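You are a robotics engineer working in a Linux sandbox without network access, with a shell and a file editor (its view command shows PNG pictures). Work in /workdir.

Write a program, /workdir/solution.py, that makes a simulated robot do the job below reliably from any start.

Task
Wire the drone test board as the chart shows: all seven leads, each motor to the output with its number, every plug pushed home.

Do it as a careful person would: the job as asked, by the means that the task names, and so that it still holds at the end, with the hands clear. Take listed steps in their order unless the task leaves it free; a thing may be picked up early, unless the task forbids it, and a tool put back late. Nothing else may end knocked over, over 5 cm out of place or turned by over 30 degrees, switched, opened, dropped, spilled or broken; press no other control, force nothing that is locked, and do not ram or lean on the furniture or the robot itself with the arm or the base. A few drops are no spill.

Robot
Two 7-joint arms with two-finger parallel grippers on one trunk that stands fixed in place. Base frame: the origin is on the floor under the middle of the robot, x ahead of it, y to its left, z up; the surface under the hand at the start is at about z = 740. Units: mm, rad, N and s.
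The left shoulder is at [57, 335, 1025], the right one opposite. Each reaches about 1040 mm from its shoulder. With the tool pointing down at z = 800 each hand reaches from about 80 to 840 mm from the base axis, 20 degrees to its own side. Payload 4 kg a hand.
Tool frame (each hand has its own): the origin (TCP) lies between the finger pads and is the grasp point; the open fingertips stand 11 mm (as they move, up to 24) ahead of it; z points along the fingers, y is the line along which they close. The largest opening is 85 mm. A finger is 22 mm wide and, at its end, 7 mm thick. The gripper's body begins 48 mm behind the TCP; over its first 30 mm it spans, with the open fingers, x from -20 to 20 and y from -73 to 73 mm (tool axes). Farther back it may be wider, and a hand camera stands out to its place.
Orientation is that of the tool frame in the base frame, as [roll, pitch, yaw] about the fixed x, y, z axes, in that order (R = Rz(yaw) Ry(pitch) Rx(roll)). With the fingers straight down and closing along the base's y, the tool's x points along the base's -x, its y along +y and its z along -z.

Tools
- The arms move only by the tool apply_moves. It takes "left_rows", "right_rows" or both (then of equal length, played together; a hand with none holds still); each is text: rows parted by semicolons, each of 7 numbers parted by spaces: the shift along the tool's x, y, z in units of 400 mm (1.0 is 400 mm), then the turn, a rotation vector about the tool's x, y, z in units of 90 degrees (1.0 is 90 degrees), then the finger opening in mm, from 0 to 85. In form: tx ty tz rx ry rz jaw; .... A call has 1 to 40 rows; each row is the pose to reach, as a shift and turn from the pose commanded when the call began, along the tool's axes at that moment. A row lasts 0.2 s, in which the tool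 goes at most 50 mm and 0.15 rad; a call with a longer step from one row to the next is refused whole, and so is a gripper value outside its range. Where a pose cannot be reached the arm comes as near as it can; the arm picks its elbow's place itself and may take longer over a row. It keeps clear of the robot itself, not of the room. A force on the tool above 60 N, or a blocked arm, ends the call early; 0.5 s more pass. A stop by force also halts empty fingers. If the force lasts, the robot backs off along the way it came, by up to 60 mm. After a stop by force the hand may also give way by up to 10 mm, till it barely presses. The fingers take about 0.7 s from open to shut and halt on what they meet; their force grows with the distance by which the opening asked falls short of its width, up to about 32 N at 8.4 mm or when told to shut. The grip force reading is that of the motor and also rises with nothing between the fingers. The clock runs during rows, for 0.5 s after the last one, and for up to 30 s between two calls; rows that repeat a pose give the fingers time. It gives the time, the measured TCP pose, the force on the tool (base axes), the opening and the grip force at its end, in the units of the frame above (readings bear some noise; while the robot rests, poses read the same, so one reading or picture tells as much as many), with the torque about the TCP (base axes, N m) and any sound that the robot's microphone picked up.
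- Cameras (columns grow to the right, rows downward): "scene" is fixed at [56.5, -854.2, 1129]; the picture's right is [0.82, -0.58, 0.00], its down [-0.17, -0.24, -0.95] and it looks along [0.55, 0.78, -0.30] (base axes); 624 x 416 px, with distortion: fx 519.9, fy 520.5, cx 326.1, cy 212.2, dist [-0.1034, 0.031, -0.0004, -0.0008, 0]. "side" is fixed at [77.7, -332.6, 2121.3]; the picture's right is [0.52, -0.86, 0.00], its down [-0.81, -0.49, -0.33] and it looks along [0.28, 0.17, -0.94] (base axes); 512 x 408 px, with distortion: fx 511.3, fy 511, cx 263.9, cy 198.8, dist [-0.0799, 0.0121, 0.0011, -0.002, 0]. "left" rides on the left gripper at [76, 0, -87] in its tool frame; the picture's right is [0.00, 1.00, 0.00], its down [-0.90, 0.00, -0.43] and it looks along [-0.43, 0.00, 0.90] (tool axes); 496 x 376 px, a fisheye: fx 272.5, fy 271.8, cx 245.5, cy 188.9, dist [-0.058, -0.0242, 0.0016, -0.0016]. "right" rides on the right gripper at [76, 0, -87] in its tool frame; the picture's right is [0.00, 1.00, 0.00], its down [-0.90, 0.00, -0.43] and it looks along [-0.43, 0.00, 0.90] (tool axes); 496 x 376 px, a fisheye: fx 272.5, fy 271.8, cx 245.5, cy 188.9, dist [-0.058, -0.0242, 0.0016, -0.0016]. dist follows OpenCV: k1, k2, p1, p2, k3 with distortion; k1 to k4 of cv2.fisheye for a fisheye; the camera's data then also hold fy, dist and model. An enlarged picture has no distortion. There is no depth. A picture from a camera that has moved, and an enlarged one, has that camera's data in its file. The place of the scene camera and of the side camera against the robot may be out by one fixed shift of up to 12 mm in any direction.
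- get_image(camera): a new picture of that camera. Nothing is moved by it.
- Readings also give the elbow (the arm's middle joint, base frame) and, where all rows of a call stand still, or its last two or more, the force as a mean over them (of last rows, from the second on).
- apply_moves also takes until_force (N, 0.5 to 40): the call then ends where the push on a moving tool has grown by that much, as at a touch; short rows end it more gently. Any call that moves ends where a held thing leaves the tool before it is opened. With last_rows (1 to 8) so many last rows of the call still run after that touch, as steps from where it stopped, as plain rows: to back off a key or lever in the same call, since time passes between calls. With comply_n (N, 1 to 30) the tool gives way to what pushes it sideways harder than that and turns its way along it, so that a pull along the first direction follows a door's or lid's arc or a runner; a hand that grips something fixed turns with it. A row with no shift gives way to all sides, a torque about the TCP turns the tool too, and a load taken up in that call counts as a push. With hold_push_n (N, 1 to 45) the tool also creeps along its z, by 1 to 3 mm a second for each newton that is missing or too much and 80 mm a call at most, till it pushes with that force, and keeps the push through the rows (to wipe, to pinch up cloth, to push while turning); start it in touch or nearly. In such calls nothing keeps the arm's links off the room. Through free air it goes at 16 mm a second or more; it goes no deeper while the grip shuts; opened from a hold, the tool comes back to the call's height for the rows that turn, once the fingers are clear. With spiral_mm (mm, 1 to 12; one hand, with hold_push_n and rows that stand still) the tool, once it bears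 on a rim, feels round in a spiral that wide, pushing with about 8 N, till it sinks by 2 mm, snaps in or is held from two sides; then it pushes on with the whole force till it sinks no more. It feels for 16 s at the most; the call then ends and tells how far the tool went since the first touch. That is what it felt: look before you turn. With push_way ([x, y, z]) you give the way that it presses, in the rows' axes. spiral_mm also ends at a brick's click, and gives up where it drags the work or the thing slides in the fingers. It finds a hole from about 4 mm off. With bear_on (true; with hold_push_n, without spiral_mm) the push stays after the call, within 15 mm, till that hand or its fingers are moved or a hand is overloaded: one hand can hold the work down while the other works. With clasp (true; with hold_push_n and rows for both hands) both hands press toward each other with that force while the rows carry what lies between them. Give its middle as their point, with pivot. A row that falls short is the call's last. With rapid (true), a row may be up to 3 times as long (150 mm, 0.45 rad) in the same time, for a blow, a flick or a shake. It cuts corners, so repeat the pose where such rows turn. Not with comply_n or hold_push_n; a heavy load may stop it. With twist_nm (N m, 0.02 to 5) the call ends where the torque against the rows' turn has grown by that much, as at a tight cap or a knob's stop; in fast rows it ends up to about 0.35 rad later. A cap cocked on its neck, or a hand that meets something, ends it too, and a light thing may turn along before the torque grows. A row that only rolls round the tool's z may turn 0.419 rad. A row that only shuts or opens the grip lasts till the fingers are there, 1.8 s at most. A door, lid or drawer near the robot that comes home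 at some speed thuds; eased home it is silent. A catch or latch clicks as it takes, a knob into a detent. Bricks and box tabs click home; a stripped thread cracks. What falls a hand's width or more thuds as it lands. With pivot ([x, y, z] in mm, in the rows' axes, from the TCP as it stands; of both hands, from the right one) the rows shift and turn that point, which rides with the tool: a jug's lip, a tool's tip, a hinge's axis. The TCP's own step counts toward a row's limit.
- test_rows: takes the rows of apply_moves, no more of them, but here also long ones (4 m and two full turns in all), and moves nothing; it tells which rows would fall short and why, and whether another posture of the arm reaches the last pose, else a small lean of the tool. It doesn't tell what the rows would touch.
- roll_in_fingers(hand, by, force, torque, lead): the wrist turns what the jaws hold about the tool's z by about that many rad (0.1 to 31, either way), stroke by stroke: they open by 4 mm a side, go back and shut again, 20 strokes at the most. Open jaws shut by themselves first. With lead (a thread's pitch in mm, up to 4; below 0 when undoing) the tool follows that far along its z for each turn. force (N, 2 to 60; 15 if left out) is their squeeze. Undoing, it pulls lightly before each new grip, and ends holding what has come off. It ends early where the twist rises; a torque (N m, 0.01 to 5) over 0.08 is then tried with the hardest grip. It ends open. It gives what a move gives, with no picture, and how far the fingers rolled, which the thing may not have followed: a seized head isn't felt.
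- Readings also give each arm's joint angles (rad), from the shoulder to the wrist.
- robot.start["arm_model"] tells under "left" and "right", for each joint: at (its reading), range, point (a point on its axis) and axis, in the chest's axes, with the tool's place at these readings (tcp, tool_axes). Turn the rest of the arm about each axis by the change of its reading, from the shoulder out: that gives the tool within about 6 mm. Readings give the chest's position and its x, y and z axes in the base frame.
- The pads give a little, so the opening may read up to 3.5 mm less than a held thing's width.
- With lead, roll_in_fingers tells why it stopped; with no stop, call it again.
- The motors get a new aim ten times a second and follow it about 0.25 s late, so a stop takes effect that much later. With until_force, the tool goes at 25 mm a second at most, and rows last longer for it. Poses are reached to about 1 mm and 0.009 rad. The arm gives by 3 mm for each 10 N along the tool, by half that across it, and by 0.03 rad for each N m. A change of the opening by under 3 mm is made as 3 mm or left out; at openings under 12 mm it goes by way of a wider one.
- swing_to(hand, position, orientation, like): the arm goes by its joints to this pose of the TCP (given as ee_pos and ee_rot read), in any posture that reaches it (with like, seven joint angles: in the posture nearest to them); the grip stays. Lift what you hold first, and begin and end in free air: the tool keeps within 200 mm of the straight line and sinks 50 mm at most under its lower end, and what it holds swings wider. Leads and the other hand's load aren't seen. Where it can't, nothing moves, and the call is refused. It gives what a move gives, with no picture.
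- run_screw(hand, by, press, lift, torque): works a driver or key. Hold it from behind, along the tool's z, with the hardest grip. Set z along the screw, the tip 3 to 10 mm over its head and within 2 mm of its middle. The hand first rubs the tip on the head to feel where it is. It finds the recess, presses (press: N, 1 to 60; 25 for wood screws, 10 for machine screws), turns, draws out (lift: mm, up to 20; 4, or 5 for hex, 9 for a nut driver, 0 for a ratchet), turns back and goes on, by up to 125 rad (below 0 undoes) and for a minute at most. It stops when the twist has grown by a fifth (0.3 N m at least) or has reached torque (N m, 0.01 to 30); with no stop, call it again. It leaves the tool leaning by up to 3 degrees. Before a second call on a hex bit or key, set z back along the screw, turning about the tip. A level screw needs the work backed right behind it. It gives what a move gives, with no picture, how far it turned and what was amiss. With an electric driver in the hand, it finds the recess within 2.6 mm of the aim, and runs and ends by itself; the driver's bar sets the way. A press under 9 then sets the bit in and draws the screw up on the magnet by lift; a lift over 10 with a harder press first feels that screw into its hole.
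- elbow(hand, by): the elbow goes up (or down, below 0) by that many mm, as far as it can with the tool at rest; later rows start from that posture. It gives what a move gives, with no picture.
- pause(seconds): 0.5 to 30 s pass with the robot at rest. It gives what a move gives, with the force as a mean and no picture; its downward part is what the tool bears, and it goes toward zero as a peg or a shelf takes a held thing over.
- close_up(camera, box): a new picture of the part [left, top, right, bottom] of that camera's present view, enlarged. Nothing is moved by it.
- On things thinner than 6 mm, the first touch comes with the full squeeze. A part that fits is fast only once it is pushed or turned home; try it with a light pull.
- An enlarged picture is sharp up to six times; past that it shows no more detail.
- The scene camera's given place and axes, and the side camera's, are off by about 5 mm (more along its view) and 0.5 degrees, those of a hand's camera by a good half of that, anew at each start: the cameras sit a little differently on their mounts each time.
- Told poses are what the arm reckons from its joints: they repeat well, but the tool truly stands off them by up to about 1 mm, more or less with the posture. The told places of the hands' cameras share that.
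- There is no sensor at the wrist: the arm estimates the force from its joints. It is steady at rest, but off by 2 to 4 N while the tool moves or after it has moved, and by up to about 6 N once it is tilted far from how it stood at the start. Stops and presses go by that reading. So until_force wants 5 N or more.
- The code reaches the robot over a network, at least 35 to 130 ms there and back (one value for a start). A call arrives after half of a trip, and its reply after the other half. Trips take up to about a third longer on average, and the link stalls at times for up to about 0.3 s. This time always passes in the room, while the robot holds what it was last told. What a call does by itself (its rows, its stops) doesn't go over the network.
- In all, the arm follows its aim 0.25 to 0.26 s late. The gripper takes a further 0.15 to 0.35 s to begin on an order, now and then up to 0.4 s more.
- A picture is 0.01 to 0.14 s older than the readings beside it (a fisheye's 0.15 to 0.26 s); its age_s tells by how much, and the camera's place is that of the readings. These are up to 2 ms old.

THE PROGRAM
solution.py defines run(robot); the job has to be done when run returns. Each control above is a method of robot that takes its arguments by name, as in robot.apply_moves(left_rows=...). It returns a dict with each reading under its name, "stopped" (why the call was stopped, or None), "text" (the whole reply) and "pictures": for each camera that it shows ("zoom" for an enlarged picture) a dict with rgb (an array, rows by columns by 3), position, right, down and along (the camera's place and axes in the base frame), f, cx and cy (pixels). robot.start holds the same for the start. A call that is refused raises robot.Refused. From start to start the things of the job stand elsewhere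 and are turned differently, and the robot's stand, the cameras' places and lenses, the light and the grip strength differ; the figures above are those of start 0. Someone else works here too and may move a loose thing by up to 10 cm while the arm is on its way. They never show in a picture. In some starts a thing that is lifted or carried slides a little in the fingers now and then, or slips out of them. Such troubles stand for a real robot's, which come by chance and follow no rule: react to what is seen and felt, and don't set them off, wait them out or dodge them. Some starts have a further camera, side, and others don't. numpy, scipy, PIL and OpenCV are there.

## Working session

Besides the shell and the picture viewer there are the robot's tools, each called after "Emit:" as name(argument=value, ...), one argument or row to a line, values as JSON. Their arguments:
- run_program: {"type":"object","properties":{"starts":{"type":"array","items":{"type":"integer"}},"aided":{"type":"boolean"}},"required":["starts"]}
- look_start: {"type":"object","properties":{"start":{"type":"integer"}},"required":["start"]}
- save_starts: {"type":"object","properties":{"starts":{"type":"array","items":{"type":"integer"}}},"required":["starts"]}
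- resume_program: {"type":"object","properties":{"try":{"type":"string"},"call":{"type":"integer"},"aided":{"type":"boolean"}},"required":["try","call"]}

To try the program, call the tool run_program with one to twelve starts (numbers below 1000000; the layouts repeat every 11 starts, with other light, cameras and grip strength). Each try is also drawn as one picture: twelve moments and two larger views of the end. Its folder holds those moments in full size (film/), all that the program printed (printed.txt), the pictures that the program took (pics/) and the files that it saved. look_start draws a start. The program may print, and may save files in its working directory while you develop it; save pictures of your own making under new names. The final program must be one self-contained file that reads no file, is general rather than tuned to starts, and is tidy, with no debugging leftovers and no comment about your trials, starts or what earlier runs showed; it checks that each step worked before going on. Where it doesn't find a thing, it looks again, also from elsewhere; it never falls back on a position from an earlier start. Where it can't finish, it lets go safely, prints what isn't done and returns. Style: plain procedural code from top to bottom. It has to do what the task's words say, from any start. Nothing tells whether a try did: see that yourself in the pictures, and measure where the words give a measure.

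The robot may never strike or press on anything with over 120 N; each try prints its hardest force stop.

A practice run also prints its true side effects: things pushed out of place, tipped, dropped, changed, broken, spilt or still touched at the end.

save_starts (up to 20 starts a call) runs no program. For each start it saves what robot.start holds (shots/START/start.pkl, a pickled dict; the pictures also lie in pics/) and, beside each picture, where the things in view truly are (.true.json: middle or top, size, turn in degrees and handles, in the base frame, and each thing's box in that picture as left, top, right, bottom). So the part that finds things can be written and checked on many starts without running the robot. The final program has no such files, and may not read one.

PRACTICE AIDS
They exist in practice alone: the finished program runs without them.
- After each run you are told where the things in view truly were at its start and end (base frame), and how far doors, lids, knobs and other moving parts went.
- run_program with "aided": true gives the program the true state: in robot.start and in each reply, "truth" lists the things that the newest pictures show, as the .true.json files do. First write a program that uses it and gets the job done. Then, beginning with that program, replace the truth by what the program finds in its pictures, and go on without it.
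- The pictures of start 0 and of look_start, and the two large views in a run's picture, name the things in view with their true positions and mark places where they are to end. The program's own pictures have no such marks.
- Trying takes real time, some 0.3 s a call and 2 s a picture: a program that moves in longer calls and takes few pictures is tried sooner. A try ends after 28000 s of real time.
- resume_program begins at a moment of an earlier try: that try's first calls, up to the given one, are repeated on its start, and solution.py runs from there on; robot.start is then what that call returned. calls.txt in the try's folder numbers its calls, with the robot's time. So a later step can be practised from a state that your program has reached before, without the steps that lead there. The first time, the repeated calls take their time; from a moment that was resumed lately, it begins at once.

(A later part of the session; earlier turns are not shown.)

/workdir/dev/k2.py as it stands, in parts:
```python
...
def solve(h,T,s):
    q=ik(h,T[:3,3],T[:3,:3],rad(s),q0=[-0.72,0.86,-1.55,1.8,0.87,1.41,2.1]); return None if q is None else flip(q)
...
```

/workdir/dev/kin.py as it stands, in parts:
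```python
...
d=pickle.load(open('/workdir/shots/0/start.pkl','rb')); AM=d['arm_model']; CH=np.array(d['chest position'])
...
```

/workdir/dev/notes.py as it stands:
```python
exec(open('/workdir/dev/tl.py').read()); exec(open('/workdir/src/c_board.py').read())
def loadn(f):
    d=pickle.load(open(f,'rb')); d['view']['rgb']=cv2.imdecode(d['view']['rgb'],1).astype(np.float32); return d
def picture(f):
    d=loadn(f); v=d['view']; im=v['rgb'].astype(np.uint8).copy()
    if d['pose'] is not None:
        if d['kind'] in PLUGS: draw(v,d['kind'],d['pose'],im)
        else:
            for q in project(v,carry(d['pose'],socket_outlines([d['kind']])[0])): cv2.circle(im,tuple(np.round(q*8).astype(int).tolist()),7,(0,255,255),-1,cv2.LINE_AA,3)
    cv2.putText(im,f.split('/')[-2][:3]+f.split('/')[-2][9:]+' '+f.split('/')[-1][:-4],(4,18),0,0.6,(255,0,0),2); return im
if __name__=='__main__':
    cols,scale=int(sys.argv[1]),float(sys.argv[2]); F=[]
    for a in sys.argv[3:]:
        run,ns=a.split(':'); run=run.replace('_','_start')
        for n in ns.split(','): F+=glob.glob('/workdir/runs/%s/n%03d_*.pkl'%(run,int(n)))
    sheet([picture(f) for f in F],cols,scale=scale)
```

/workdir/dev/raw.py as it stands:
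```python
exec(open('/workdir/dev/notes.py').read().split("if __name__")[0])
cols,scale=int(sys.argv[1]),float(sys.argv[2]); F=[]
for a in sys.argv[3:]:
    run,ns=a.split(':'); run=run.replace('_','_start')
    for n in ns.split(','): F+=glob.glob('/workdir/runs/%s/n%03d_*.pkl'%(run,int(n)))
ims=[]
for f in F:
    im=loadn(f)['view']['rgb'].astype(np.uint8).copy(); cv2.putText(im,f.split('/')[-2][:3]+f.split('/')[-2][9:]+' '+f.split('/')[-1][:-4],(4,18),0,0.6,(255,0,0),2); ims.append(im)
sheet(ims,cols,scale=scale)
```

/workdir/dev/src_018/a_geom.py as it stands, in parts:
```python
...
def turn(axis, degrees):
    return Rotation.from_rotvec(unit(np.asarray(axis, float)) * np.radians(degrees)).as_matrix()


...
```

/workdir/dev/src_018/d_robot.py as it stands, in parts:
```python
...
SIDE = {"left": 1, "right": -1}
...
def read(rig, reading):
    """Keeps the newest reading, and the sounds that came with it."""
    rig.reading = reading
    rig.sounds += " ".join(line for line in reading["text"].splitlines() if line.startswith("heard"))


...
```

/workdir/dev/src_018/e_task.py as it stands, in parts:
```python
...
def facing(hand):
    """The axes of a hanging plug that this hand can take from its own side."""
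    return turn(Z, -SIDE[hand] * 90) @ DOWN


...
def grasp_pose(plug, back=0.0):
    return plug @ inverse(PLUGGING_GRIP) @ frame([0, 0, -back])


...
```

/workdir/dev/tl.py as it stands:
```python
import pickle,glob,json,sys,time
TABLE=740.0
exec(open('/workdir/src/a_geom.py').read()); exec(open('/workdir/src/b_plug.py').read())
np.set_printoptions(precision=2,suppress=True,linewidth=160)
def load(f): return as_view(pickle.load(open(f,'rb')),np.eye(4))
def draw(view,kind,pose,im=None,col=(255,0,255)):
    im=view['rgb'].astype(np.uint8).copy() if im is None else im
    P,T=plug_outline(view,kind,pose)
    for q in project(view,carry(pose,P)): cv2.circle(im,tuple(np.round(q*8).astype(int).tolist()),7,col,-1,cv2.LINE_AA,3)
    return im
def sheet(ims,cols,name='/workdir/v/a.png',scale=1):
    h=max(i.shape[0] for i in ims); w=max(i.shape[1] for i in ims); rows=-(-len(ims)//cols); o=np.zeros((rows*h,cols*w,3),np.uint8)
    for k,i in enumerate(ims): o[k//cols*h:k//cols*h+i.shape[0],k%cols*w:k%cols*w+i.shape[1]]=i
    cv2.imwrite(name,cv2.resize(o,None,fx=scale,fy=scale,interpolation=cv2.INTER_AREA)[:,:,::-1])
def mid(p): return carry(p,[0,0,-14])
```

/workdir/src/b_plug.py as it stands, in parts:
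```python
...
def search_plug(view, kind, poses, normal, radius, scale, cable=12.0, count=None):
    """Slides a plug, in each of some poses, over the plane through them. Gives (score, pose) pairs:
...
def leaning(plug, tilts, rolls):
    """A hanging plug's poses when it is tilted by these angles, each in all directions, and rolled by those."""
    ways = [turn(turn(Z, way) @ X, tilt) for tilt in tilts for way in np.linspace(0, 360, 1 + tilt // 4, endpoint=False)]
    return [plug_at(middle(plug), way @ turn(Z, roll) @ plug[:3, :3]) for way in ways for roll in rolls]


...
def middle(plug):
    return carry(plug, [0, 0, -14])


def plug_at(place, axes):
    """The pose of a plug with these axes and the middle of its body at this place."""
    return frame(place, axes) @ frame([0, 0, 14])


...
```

View /workdir/v/a.png

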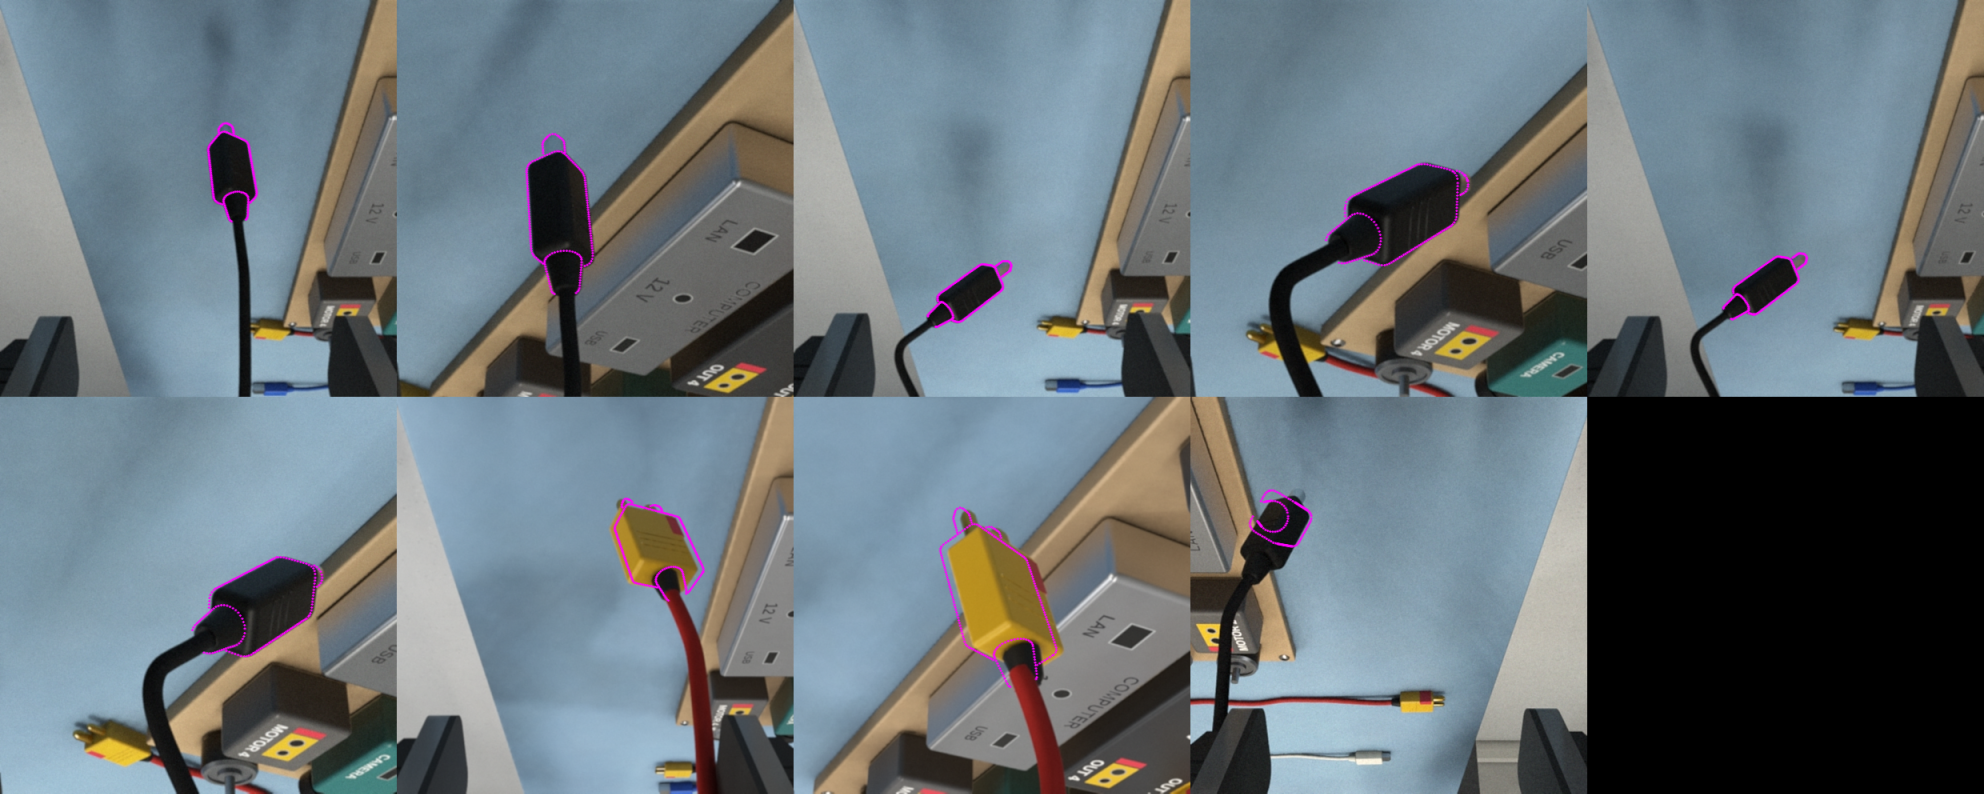

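```bash
cd /workdir && cat dev/k4.py dev/k2.py | head -70; python3 -c "
import pickle;d=pickle.load(open('/workdir/shots/0/start.pkl','rb'));print(d['arm_model']['left']['range'])"; grep -rn "joints allow" runs/018_start0/calls.txt | head -3; head -5 runs/018_start0/calls.txt | cut -c1-300
```

```text
exec(open('/workdir/dev/k2.py').read().split("if __name__=='__main__':\n  print")[0])
h='left'
def show2(w,tilt,yaw=90,reach=75,high=248):
    way=turn(Z,-SIDE[h]*w)@X; axes=turn(np.cross(Z,way),tilt)@turn(Z,SIDE[h]*yaw)@DOWN@turn(Y,180)
    return plug_at(hanging_place(rig,OTHER[h])+reach*way+high*Z,axes)@inverse(PLUGGING_GRIP)
g=grasp_pose(plug_at(hanging_place(rig,h),facing(h)))
def path(a,b,s,n=7):
    Q=[solve(h,between(a,b,t),s) for t in np.linspace(0,1,n)]
    if any(q is None for q in Q): return '--'
    Q=np.unwrap(np.array(Q),axis=0)
    return 'min %.2f end %s'%(min(-Q[:,5]),Q[-1][3:])
if __name__=='__main__':
  for w in (0,30,60,90):
    for tilt in (60,80,100,120):
      T=show2(w,tilt)
      print(w,tilt,'z',T[:3,2],'x',T[:3,0],' | '.join(path(g,T,s) for s in (40,65,90,115)))
exec(open('/workdir/dev/kin.py').read().split("if __name__")[0]); kunit=None
for f in 'a_geom b_plug c_board d_robot e_task'.split(): exec(open('/workdir/src/%s.py'%f).read())
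np.set_printoptions(precision=1,suppress=True,linewidth=200)
print(np.array(AM['left']['range']).T)
rig=SimpleNamespace(table=740.,held={'left':'flat','right':'flat'},kind='red',board=frame([605,-50,776]))
def solve(h,T,s):
    q=ik(h,T[:3,3],T[:3,:3],rad(s),q0=[-0.72,0.86,-1.55,1.8,0.87,1.41,2.1]); return None if q is None else flip(q)
def show(name,h,T):
    print('%-10s %s'%(name,h[0]),' | '.join('%d %s'%(s,(lambda q:'--' if q is None else np.array2string(q[[0,1,2,3,4,5,6]]))(solve(h,T,s))) for s in (45,65,85)))
def swivel(h,q):
    p,R,P,A=fk(h,q); s=np.array([60,335 if h=='left' else -335,1025.]); w=p-309.5*R[:,2]; n=unit(w-s); up=unit(Z-n*n[2]); out=np.cross(up,n)*(1 if h=='left' else -1); e=P[3]-s
    return np.degrees(np.arctan2(e@out,e@up))
if __name__=='__main__':
  print('like swivel',swivel('left',ELBOW_OUT),swivel('right',ELBOW_OUT))
  for h in HANDS:
    rig.held[h]='flat'; show('rest',h,rest_pose(h)); show('showflat',h,showing_pose(rig,h))
    e=plug_at(hanging_place(rig,h),facing(h))
    show('watch',h,grasp_pose(e,85)); show('second',h,grasp_pose(spun(e,SIDE[h]*28),72)); show('grasp',h,grasp_pose(e)); show('grasp-30',h,grasp_pose(spun(e,-SIDE[h]*30)))
    rig.held[h]=PLUGGING_GRIP; show('show2',h,showing_pose(rig,h))
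    for x,z,d in ((460,170,90),(475,200,45),(510,210,0)): show('sbs%d'%d,h,grasp_pose(frame([x,SIDE[h]*88,740+z],turn(Z,-SIDE[h]*d)@DOWN)))
    for n in (('OUT 1','MOTOR 3','USB','MOTOR 2') if h=='left' else ('OUT 3','MOTOR 1','LAN','MOTOR 4')): show(n,h,over(rig,h,socket_pose(rig.board,n),0))
    show('wait',h,over(rig,h,shifted(socket_pose(rig.board,'LAN' if h=='left' else 'USB'),[-25,SIDE[h]*170,0]),60))
[[-3.05433, 3.05433], [-2.19911, 2.19911], [-3.05433, 3.05433], [0.03491, 2.53073], [-3.05433, 3.05433], [-2.04204, 2.04204], [-3.05433, 3.05433]]
1 0.1 s get_image
2 0.2 s get_image
3 12.4 s swing_to
4 24.0 s swing_to
5 26.2 s apply_moves
```

```bash
cd /workdir && cat > dev/k8.py <<'E'
exec(open('/workdir/dev/k2.py').read().split("if __name__=='__main__':\n  print")[0])
h='left'
def tool_for(away,elev,side,z=830):
    ax=turn(Z,SIDE[h]*away)@facing(h)
    ax=turn(ax[:,0],side)@ax@turn(Y,32-elev)
    return grasp_pose(plug_at([445,30,z],ax))
print(tool_for(0,60,0)[:3,2],tool_for(0,32,30)[:3,2])
for away in (-42,-20,0,30,55,75):
  for elev in (15,32,55,80):
    row=[]
    for side in (-45,-25,0,25,45):
        T=tool_for(away,elev,side); best=None
        ok=''
        for s in (45,65,85,105):
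            q=solve(h,T,s)
            good=q is not None and q[3]<2.48 and abs(q[4])<3 and -2.0<q[5]<-0.25 and abs(q[6])<3 and abs(q[1])<2.15
            ok+='#' if good else ('s' if q is not None and q[5]>-0.25 else 'e' if q is not None and q[3]>=2.48 else '6' if q is not None and q[5]<=-2 else '.')
        q=solve(h,T,85)
        row.append('%s %s'%(ok,'--' if q is None else '%4.1f %4.1f %4.1f %4.1f'%tuple(q[3:])))
    print('%3d %3d '%(away,elev),' | '.join(row))
E
python3 dev/k8.py
```

```text
[[-3.1 -2.2 -3.1  0.  -3.1 -2.  -3.1]
 [ 3.1  2.2  3.1  2.5  3.1  2.   3.1]]
[ 0.  -0.9 -0.5] [-0.4 -0.5 -0.7]
-42  15  ####  2.4 -1.0 -0.9  0.3 | ####  2.1 -1.6 -1.1  0.6 | ####  1.6 -2.0 -1.4  0.9 | ###6  1.0 -2.2 -1.9  1.0 | 6666  0.4 -2.1 -2.3  1.2
-42  32  ss##  2.1 -1.5 -0.5  1.1 | ####  1.9 -2.0 -0.9  1.1 | ####  1.5 -2.2 -1.3  1.1 | ####  1.0 -2.4 -1.8  1.1 | 6666  0.5 -2.4 -2.2  1.1
-42  55  ..##  1.8 -2.6 -0.7  2.2 | ####  1.6 -2.6 -1.0  1.8 | .###  1.3 -2.6 -1.3  1.5 | .###  1.0 -2.6 -1.7  1.2 | .##6  0.7 -2.7 -2.0  1.0
-42  80  .###  1.3 -3.0 -1.3  2.6 | #.##  1.2 -2.9 -1.4  2.2 | #.##  1.1 -2.9 -1.5  1.8 | #.##  1.0 -2.9 -1.6  1.4 | #.##  0.9 -2.9 -1.7  1.1
-20  15  ####  2.5 -0.8 -1.5 -0.3 | ####  2.2 -1.4 -1.3 -0.0 | ####  1.7 -1.9 -1.4  0.4 | ####  1.2 -2.2 -1.7  0.7 | ##66  0.7 -2.3 -2.1  0.8
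-20  32  ####  2.4 -0.7 -0.9 -0.1 | s###  2.2 -1.5 -0.9  0.3 | ####  1.7 -2.1 -1.1  0.6 | ####  1.3 -2.4 -1.5  0.8 | .###  0.9 -2.5 -1.8  0.8
-20  55  #s##  2.1 -1.6 -0.3  1.2 | ####  2.0 -2.1 -0.5  1.2 | ####  1.7 -2.4 -0.9  1.1 | ####  1.4 -2.6 -1.2  1.0 | #.##  1.2 -2.7 -1.5  0.8
-20  80  #.##  1.7 -3.0 -0.7  2.6 | ####  1.7 -2.9 -0.8  2.2 | ####  1.6 -2.9 -0.9  1.7 | ####  1.5 -2.9 -1.0  1.3 | ####  1.4 -3.0 -1.1  1.0
  0  15  ###6  2.4 -0.9 -1.9 -0.8 | ####  2.2 -1.3 -1.5 -0.5 | ####  1.8 -1.8 -1.3 -0.0 | ####  1.4 -2.2 -1.5  0.3 | .###  1.0 -2.5 -1.8  0.5
  0  32  eeee  2.6 -0.6 -1.6 -0.6 | ####  2.3 -1.1 -1.1 -0.4 | ####  1.9 -1.8 -1.0  0.1 | .###  1.6 -2.3 -1.2  0.4 | .###  1.2 -2.6 -1.4  0.5
  0  55  ####  2.4 -0.3 -0.7 -0.3 | ####  2.3 -0.9 -0.5 -0.2 | ####  2.0 -1.9 -0.5  0.4 | ####  1.8 -2.5 -0.8  0.6 | #.##  1.5 -2.7 -1.0  0.6
  0  80  ##s#  2.1  3.0 -0.2  2.9 | ##s#  2.0 -3.0 -0.2  2.3 | ####  2.0 -2.9 -0.4  1.7 | ####  1.9 -3.0 -0.5  1.3 | ##.#  1.8 -3.0 -0.6  1.0
 30  15  ##66  2.1 -1.2 -2.2 -1.2 | ###6  2.0 -1.4 -1.8 -1.0 | ####  1.9 -1.7 -1.4 -0.7 | ####  1.7 -2.1 -1.2 -0.3 | .###  1.4 -2.4 -1.3  0.0
 30  32  ##66  2.4 -0.9 -2.2 -1.2 | ####  2.3 -1.1 -1.7 -1.1 | ####  2.2 -1.4 -1.1 -0.9 | ####  1.9 -1.9 -0.8 -0.4 | ####  1.7 -2.4 -0.9 -0.0
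 30  55  eeee  2.6 -0.1 -2.0 -0.9 | eeee  2.6 -0.4 -1.6 -1.1 | ####  2.4 -0.6 -0.9 -1.2 | .s##  2.2 -1.1 -0.5 -1.0 | #s##  2.1 -1.9 -0.3 -0.3
 30  80  eeee  2.5  0.6 -1.0 -0.7 | eeee  2.5  0.5 -0.9 -1.1 | ####  2.4  0.4 -0.7 -1.5 | ####  2.4  0.4 -0.5 -2.0 | .###  2.3  0.6 -0.4 -2.4
 55  15  ##66  1.7 -1.3 -2.3 -1.4 | ###6  1.8 -1.5 -2.0 -1.4 | ####  1.9 -1.6 -1.5 -1.2 | ####  1.9 -1.8 -1.1 -0.9 | .###  1.8 -2.2 -0.8 -0.5
 55  32  ##66  2.0 -1.1 -2.3 -1.5 | ###6  2.2 -1.2 -2.0 -1.6 | ####  2.2 -1.2 -1.5 -1.5 | ####  2.2 -1.3 -0.9 -1.4 | ss##  2.1 -1.6 -0.5 -1.1
 55  55  #666  2.4 -0.6 -2.5 -1.5 | eeee  2.5 -0.7 -2.2 -1.7 | eeee  2.6 -0.6 -1.8 -1.8 | eeee  2.5 -0.4 -1.2 -2.0 | .###  2.5 -0.2 -0.8 -2.2
 55  80  eeee  2.5  0.6 -2.3 -0.9 | eeee  2.6  0.5 -2.2 -1.2 | eeee  2.6  0.5 -2.0 -1.6 | eeee  2.6  0.6 -1.8 -2.0 | eeee  2.6  0.6 -1.6 -2.3
 75  15  #666  1.4 -1.4 -2.3 -1.5 | ##66  1.6 -1.5 -2.0 -1.6 | ####  1.9 -1.6 -1.6 -1.6 | ####  2.1 -1.6 -1.1 -1.5 | s###  2.1 -1.6 -0.7 -1.3
 75  32  #666  1.7 -1.3 -2.4 -1.6 | ##66  1.9 -1.3 -2.1 -1.8 | ###6  2.2 -1.3 -1.7 -1.9 | ####  2.3 -1.1 -1.2 -2.0 | .###  2.4 -0.8 -0.8 -2.1
 75  55  #666  2.1 -0.9 -2.5 -1.7 | #666  2.2 -0.9 -2.4 -2.0 | ##66  2.4 -0.8 -2.2 -2.2 | eeee  2.6 -0.5 -1.9 -2.4 | eeee  2.6 -0.1 -1.7 -2.5
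 75  80  6666  2.3 -0.0 -2.7 -1.3 | 6666  2.4 -0.0 -2.6 -1.7 | 6666  2.4  0.1 -2.6 -2.0 | ee66  2.5  0.3 -2.5 -2.3 | eeee  2.5  0.5 -2.4 -2.6
```

```bash
cd /workdir && sed -n 171,192p runs/018_start5/log.txt | cut -c1-250; grep -h " lying red" runs/018_start[0-5]/log.txt | awk '{print $7,$8,$9,$NF}' | tr '\n' ';'; python3 dev/raw.py 2 1.3 018_5:33,34
```

```text
t=300.9 c=159 TROUBLE the hanging plug's pose is not to be made out grip={'left': None, 'right': 'good'}
  c160 t=303.1 pause {'seconds': 1} 
  c161 t=304.7 apply  l [427.8 126.9 990. ] q=[ 2.1 -1.9 -1.2 -0.5] sw=87 F=[-0.1, -1.3, -4.2] w=60.1
  c162 t=307.5 apply  l [505.6 309.9 965.7] q=[ 1.6 -2.2 -1.6 -0.9] sw=68 F=[2.5, -3.1, -0.8] w=60.1
  c163 t=309.4 apply  r [ 501.8  112.9 1071.9] q=[ 2.2 -0.4 -1.   0.5] sw=90 F=[1.3, -0.7, -1.0] w=20.8
  c164 t=313.0 pause {'seconds': 3} 
  c165 t=318.4 apply  r [ 445.4 -201.7  791.5] q=[ 2.  -1.7 -1.6  0.1] sw=86 F=[0.5, -0.2, -1.0] w=20.8
  c166 t=319.6 apply  r [ 445.4 -201.7  791.6] q=[ 2.  -1.7 -1.6  0.1] sw=86 F=[0.6, -0.2, -0.7] w=34.8
  c167 t=321.6 apply  r [ 445.5 -202.9  989.7] q=[ 1.7 -2.1 -1.8  0.2] sw=82 F=[0.5, 0.6, -0.8] w=34.8
     >> heard: thud
  c168 t=324.9 apply  r [ 505.  -309.6  965. ] q=[ 1.6 -2.2 -1.5 -0.9] sw=65 F=[1.0, -0.1, -0.5] w=34.8
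  c169 t=326.3 apply  l [504.7 310.  964.6] q=[ 1.6 -2.2 -1.6 -0.9] sw=68 F=[0.9, -0.5, 1.1] w=84.8 | r [ 505.1 -309.5  965.2] q=[ 1.6 -2.2 -1.5 -0.9] sw=65 F=[0.9, -0.2, -0.5] w=85.2
n033 t=326.3 c=170 survey None found=[(0.46, 504.0, 271.0), (0.31, 791.0, 281.0)]
n034 t=326.3 c=171 survey None found=[(0.55, 536.0, -376.0), (0.17, 705.0, -61.0), (0.16, 810.0, -368.0)]
  c172 t=329.1 apply  l [505.1 310.1 965.1] q=[ 1.6 -2.2 -1.6 -0.9] sw=68 F=[0.6, -0.7, -0.7] w=84.8 | r [ 535.3 -377.   964.5] q=[ 1.5 -2.2 -1.6 -0.7] sw=67 F=[-0.1, -0.1, -0.1] w=85.2
  c173 t=331.0 apply  r [ 535.9 -376.2  844.9] q=[ 1.7 -2.  -1.4 -0.8] sw=67 F=[-0.1, 0.3, 0.0] w=34.8
n035 t=331.0 c=174 lying red at [ 535.5 -376.2  746.3] axis [-1.   -0.04  0.08] yaw 2 TRUE [-1.4  0.3  0.4] tilt 90/86 merits=[0.96 0.98 0.98 0.39 0.35 0.26] edge=False room=1.0 band=-1.04
  c175 t=333.4 apply  r [ 535.5 -376.2  781. ] q=[ 1.7 -1.9 -1.3 -0.8] sw=67 F=[0.0, 0.3, -0.5] w=32.0
  c176 t=335.0 apply {'until_force': 8} r [ 535.9 -376.3  766. ] q=[ 1.7 -1.9 -1.3 -0.8] sw=67 F=[1.0, 0.1, 0.8] w=32.0
  c177 t=336.2 apply  r [ 535.9 -376.3  766. ] q=[ 1.7 -1.9 -1.3 -0.8] sw=67 F=[1.0, 0.2, 0.9] w=21.2
  c178 t=339.2 apply  r [ 604.5 -373.4 1090. ] q=[ 0.9 -2.2 -1.9 -0.4] sw=66 F=[1.5, -0.5, -1.8] w=21.2
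  c179 t=342.4 apply  r [ 449.5 -389.5 1089.9] q=[ 1.5 -2.3 -1.8  0.9] sw=70 F=[0.6, 0.4, -0.8] w=20.8
[ 415.3 -280.8 band=-1.07;[ 440.5 -327. band=-1.07;[461.5 210.2 746.4] band=-1.05;[534.2 262. 744.9] band=-1.01;[459.8 252.9 746.1] band=-1.01;[459. 182.4 746.5] band=-1.04;[ 522.4 -363.6 band=-1.02;[ 547. -303.2 band=-1.0;[435.1 168.6 746.4] band=-1.11;[ 522.1 -271.7 band=-1.02;[539. 252.7 746.4] band=-1.06;[ 522.3 -275.9 band=-1.05;[ 555.1 -368. band=-1.07;[ 407.4 -356.2 band=-0.98;[ 437.9 -296.2 band=-0.97;[518.4 180.1 744.8] band=-0.97;[527.1 252.8 746.1] band=-0.95;[ 410.7 -344.4 band=-0.99;[405. 186.1 745.3] band=-1.05;[424.7 230.9 745.3] band=-0.99;[ 508.8 -268.4 band=-0.94;[ 783.8 -346.1 band=1.03;[ 783.6 -346.3 band=1.03;[ 783.7 -346.2 band=1.03;[ 783.6 -346.4 band=1.04;[ 783.5 -346.3 band=1.03;[ 783.7 -346. band=1.04;[ 783.8 -346.4 band=1.02;[ 783.7 -346. band=1.05;[ 783.5 -346.4 band=1.04;[432.2 173.8 745.7] band=-1.09;[ 490. -307.3 band=-1.09;[ 535.5 -376.2 band=-1.04;[504.3 269.8 746.1] band=-1.05;
```

View /workdir/v/a.png

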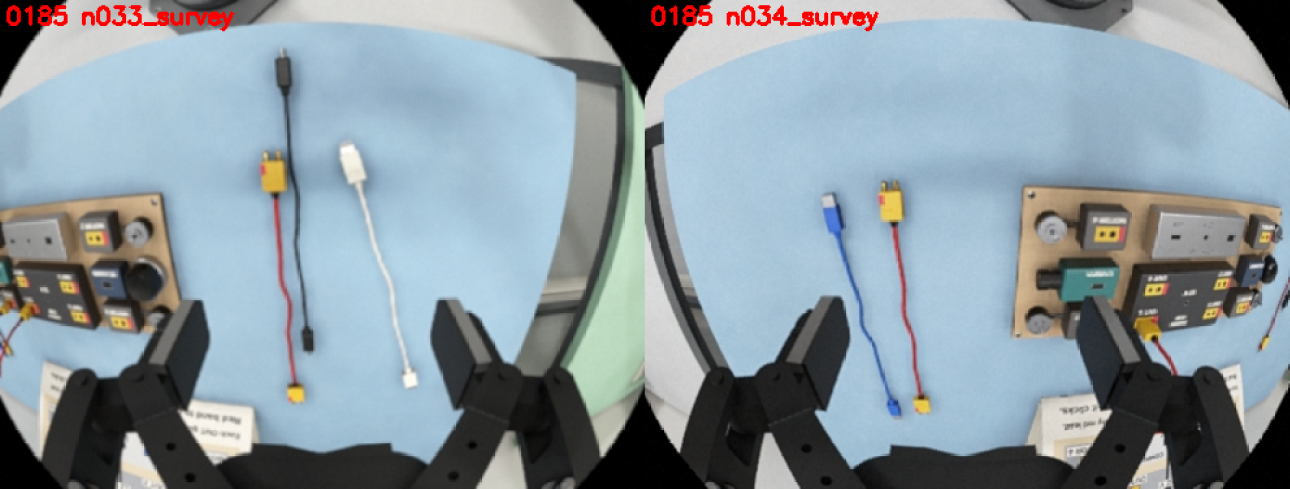

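```bash
cd /workdir && grep -h "heard" runs/01[5-8]_start*/log.txt | sort | uniq -c; cat > dev/t10.py <<'E'
exec(open('/workdir/dev/notes.py').read().split("if __name__")[0])
import re
bad=[];ims=[]
for run in sorted(glob.glob('/workdir/runs/018_start*')):
    for f in sorted(glob.glob(run+'/n*_second.pkl')):
        n=int(f.split('/')[-1][1:4]); d2=loadn(f); d=loadn(glob.glob(run+'/n%03d_*.pkl'%(n-1))[0]); kind=d['kind']; v=d['view']
        hand='left' if v['pose'][1,3]>middle(d['pose'])[1] else 'right'
        exp=plug_at([445,30 if hand=='left' else -30,830],d['pose'][:3,:3])
        R=search_plug(v,kind,leaning(exp,(0,25,50),(0,60,120)),Z,85,1.0,cable=8)
        R.sort(key=lambda r:-r[0]); sc,rough=R[0]
        err=np.linalg.norm(middle(rough)-middle(d['pose']))
        other=[s for s,p in R if np.linalg.norm(middle(p)-middle(rough))>25]
        print(run[-1],n,kind,'%.2f up %.2f other %.2f err %.0f tilt %.0f'%(sc,max(s for s,p in R if p[2,2]<-0.99),other[0] if other else 0,err,np.degrees(np.arccos(-rough[2,2]))),end=' | ')
        if err>15: ims.append(draw(v,kind,rough))
    print()
if ims: sheet(ims,5,scale=0.7)
print(len(ims))
E
python3 dev/t10.py
```

```text
     98      >> heard: snap
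      1      >> heard: thud
0 5 red 0.69 up 0.68 other 0.00 err 1 tilt 25 | 0 9 red 0.60 up 0.49 other 0.31 err 2 tilt 25 | 0 22 red 0.68 up 0.68 other 0.00 err 2 tilt 0 | 0 26 red 0.56 up 0.52 other 0.30 err 3 tilt 25 | 0 39 black 0.51 up 0.45 other 0.09 err 5 tilt 25 | 0 43 black 0.48 up 0.35 other 0.00 err 8 tilt 25 | 0 56 red 0.73 up 0.73 other 0.00 err 1 tilt 0 | 0 61 red 0.53 up 0.53 other 0.00 err 1 tilt 0 | 0 74 red 0.73 up 0.73 other 0.00 err 1 tilt 0 | 0 79 red 0.43 up 0.43 other 0.00 err 1 tilt 0 | 0 92 white 0.71 up 0.71 other 0.00 err 1 tilt 0 | 0 96 white 0.62 up 0.62 other 0.00 err 1 tilt 0 | 0 109 blue 0.71 up 0.71 other 0.00 err 1 tilt 0 | 0 113 blue 0.72 up 0.58 other 0.00 err 3 tilt 50 | 
1 5 red 0.58 up 0.58 other 0.19 err 1 tilt 0 | 1 10 red 0.60 up 0.60 other 0.00 err 1 tilt 0 | 1 23 red 0.66 up 0.66 other 0.00 err 1 tilt 0 | 1 28 red 0.58 up 0.58 other 0.00 err 1 tilt 0 | 1 42 black 0.51 up 0.48 other 0.17 err 3 tilt 25 | 1 46 black 0.66 up 0.28 other 0.00 err 8 tilt 25 | 1 59 red 0.68 up 0.65 other 0.00 err 2 tilt 25 | 1 63 red 0.72 up 0.35 other 0.00 err 3 tilt 25 | 1 76 red 0.68 up 0.67 other 0.00 err 1 tilt 25 | 1 80 red 0.70 up 0.37 other 0.00 err 3 tilt 25 | 1 93 white 0.63 up 0.63 other 0.19 err 2 tilt 0 | 1 97 white 0.64 up 0.64 other 0.00 err 1 tilt 0 | 1 110 blue 0.70 up 0.70 other 0.00 err 1 tilt 0 | 1 114 blue 0.79 up 0.50 other 0.00 err 3 tilt 50 | 
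2 5 red 0.71 up 0.71 other 0.00 err 1 tilt 0 | 2 10 red 0.52 up 0.52 other 0.00 err 1 tilt 0 | 2 26 red 0.67 up 0.67 other 0.00 err 1 tilt 0 | 2 31 red 0.49 up 0.49 other 0.00 err 2 tilt 0 | 2 44 black 0.53 up 0.52 other 0.09 err 5 tilt 25 | 2 48 black 0.49 up 0.38 other 0.00 err 4 tilt 25 | 2 61 red 0.66 up 0.61 other 0.00 err 2 tilt 25 | 2 65 red 0.61 up 0.48 other 0.00 err 3 tilt 25 | 2 78 red 0.71 up 0.70 other 0.00 err 1 tilt 25 | 2 82 red 0.67 up 0.43 other 0.00 err 2 tilt 25 | 2 95 white 0.72 up 0.72 other 0.00 err 1 tilt 0 | 2 99 white 0.68 up 0.65 other 0.00 err 2 tilt 50 | 2 112 blue 0.68 up 0.68 other 0.00 err 1 tilt 0 | 2 116 blue 0.73 up 0.60 other 0.00 err 3 tilt 50 | 
3 5 red 0.67 up 0.63 other 0.00 err 1 tilt 25 | 3 9 red 0.64 up 0.45 other 0.25 err 3 tilt 25 | 3 22 red 0.68 up 0.60 other 0.00 err 2 tilt 25 | 3 27 red 0.64 up 0.64 other 0.23 err 1 tilt 0 | 3 40 black 0.54 up 0.54 other 0.00 err 0 tilt 0 | 3 46 black 0.47 up 0.40 other 0.00 err 7 tilt 25 | 3 59 red 0.68 up 0.68 other 0.00 err 0 tilt 0 | 3 63 red 0.56 up 0.56 other 0.00 err 1 tilt 0 | 3 76 red 0.66 up 0.66 other 0.00 err 0 tilt 0 | 3 81 red 0.53 up 0.53 other 0.00 err 1 tilt 0 | 3 94 white 0.65 up 0.65 other 0.00 err 1 tilt 0 | 3 98 white 0.60 up 0.60 other 0.00 err 1 tilt 0 | 3 111 blue 0.70 up 0.70 other 0.00 err 0 tilt 0 | 3 115 blue 0.70 up 0.47 other 0.00 err 3 tilt 50 | 
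4 5 red 0.64 up 0.64 other 0.00 err 1 tilt 0 | 4 9 red 0.54 up 0.34 other 0.24 err 2 tilt 50 | 4 22 red 0.62 up 0.62 other 0.23 err 1 tilt 0 | 4 26 red 0.63 up 0.63 other 0.00 err 1 tilt 0 | 4 40 black 0.56 up 0.42 other 0.10 err 2 tilt 25 | 4 44 black 0.63 up 0.26 other 0.00 err 9 tilt 25 | 4 60 black 0.48 up 0.16 other 0.00 err 16 tilt 50 | 4 62 black 0.59 up 0.15 other 0.00 err 6 tilt 50 | 4 71 black 0.53 up 0.15 other 0.00 err 7 tilt 50 | 4 73 black 0.55 up 0.15 other 0.00 err 6 tilt 50 | 4 79 black 0.55 up 0.17 other 0.00 err 7 tilt 50 | 4 81 black 0.53 up 0.17 other 0.00 err 7 tilt 50 | 4 86 red 0.63 up 0.63 other 0.00 err 2 tilt 0 | 4 90 red 0.62 up 0.62 other 0.00 err 0 tilt 0 | 4 133 white 0.70 up 0.70 other 0.00 err 1 tilt 0 | 4 137 white 0.63 up 0.63 other 0.00 err 1 tilt 0 | 4 150 blue 0.65 up 0.62 other 0.00 err 3 tilt 50 | 4 154 blue 0.63 up 0.47 other 0.00 err 3 tilt 50 | 
5 5 red 0.69 up 0.69 other 0.00 err 1 tilt 0 | 5 10 red 0.47 up 0.47 other 0.00 err 2 tilt 0 | 5 23 red 0.68 up 0.65 other 0.00 err 0 tilt 25 | 5 28 red 0.60 up 0.49 other 0.00 err 3 tilt 25 | 5 32 red 0.44 up 0.19 other 0.00 err 1 tilt 25 | 5 37 red 0.69 up 0.68 other 0.00 err 1 tilt 25 | 5 41 red 0.68 up 0.43 other 0.00 err 3 tilt 25 | 5 54 black 0.51 up 0.51 other 0.09 err 1 tilt 0 | 5 58 black 0.52 up 0.37 other 0.00 err 7 tilt 25 | 5 71 red 0.69 up 0.69 other 0.00 err 1 tilt 0 | 5 76 red 0.55 up 0.55 other 0.00 err 1 tilt 0 | 5 142 white 0.72 up 0.72 other 0.13 err 1 tilt 0 | 5 146 white 0.66 up 0.66 other 0.00 err 1 tilt 0 | 5 159 blue 0.67 up 0.67 other 0.00 err 2 tilt 0 | 5 163 blue 0.78 up 0.54 other 0.00 err 3 tilt 50 | 
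1
```

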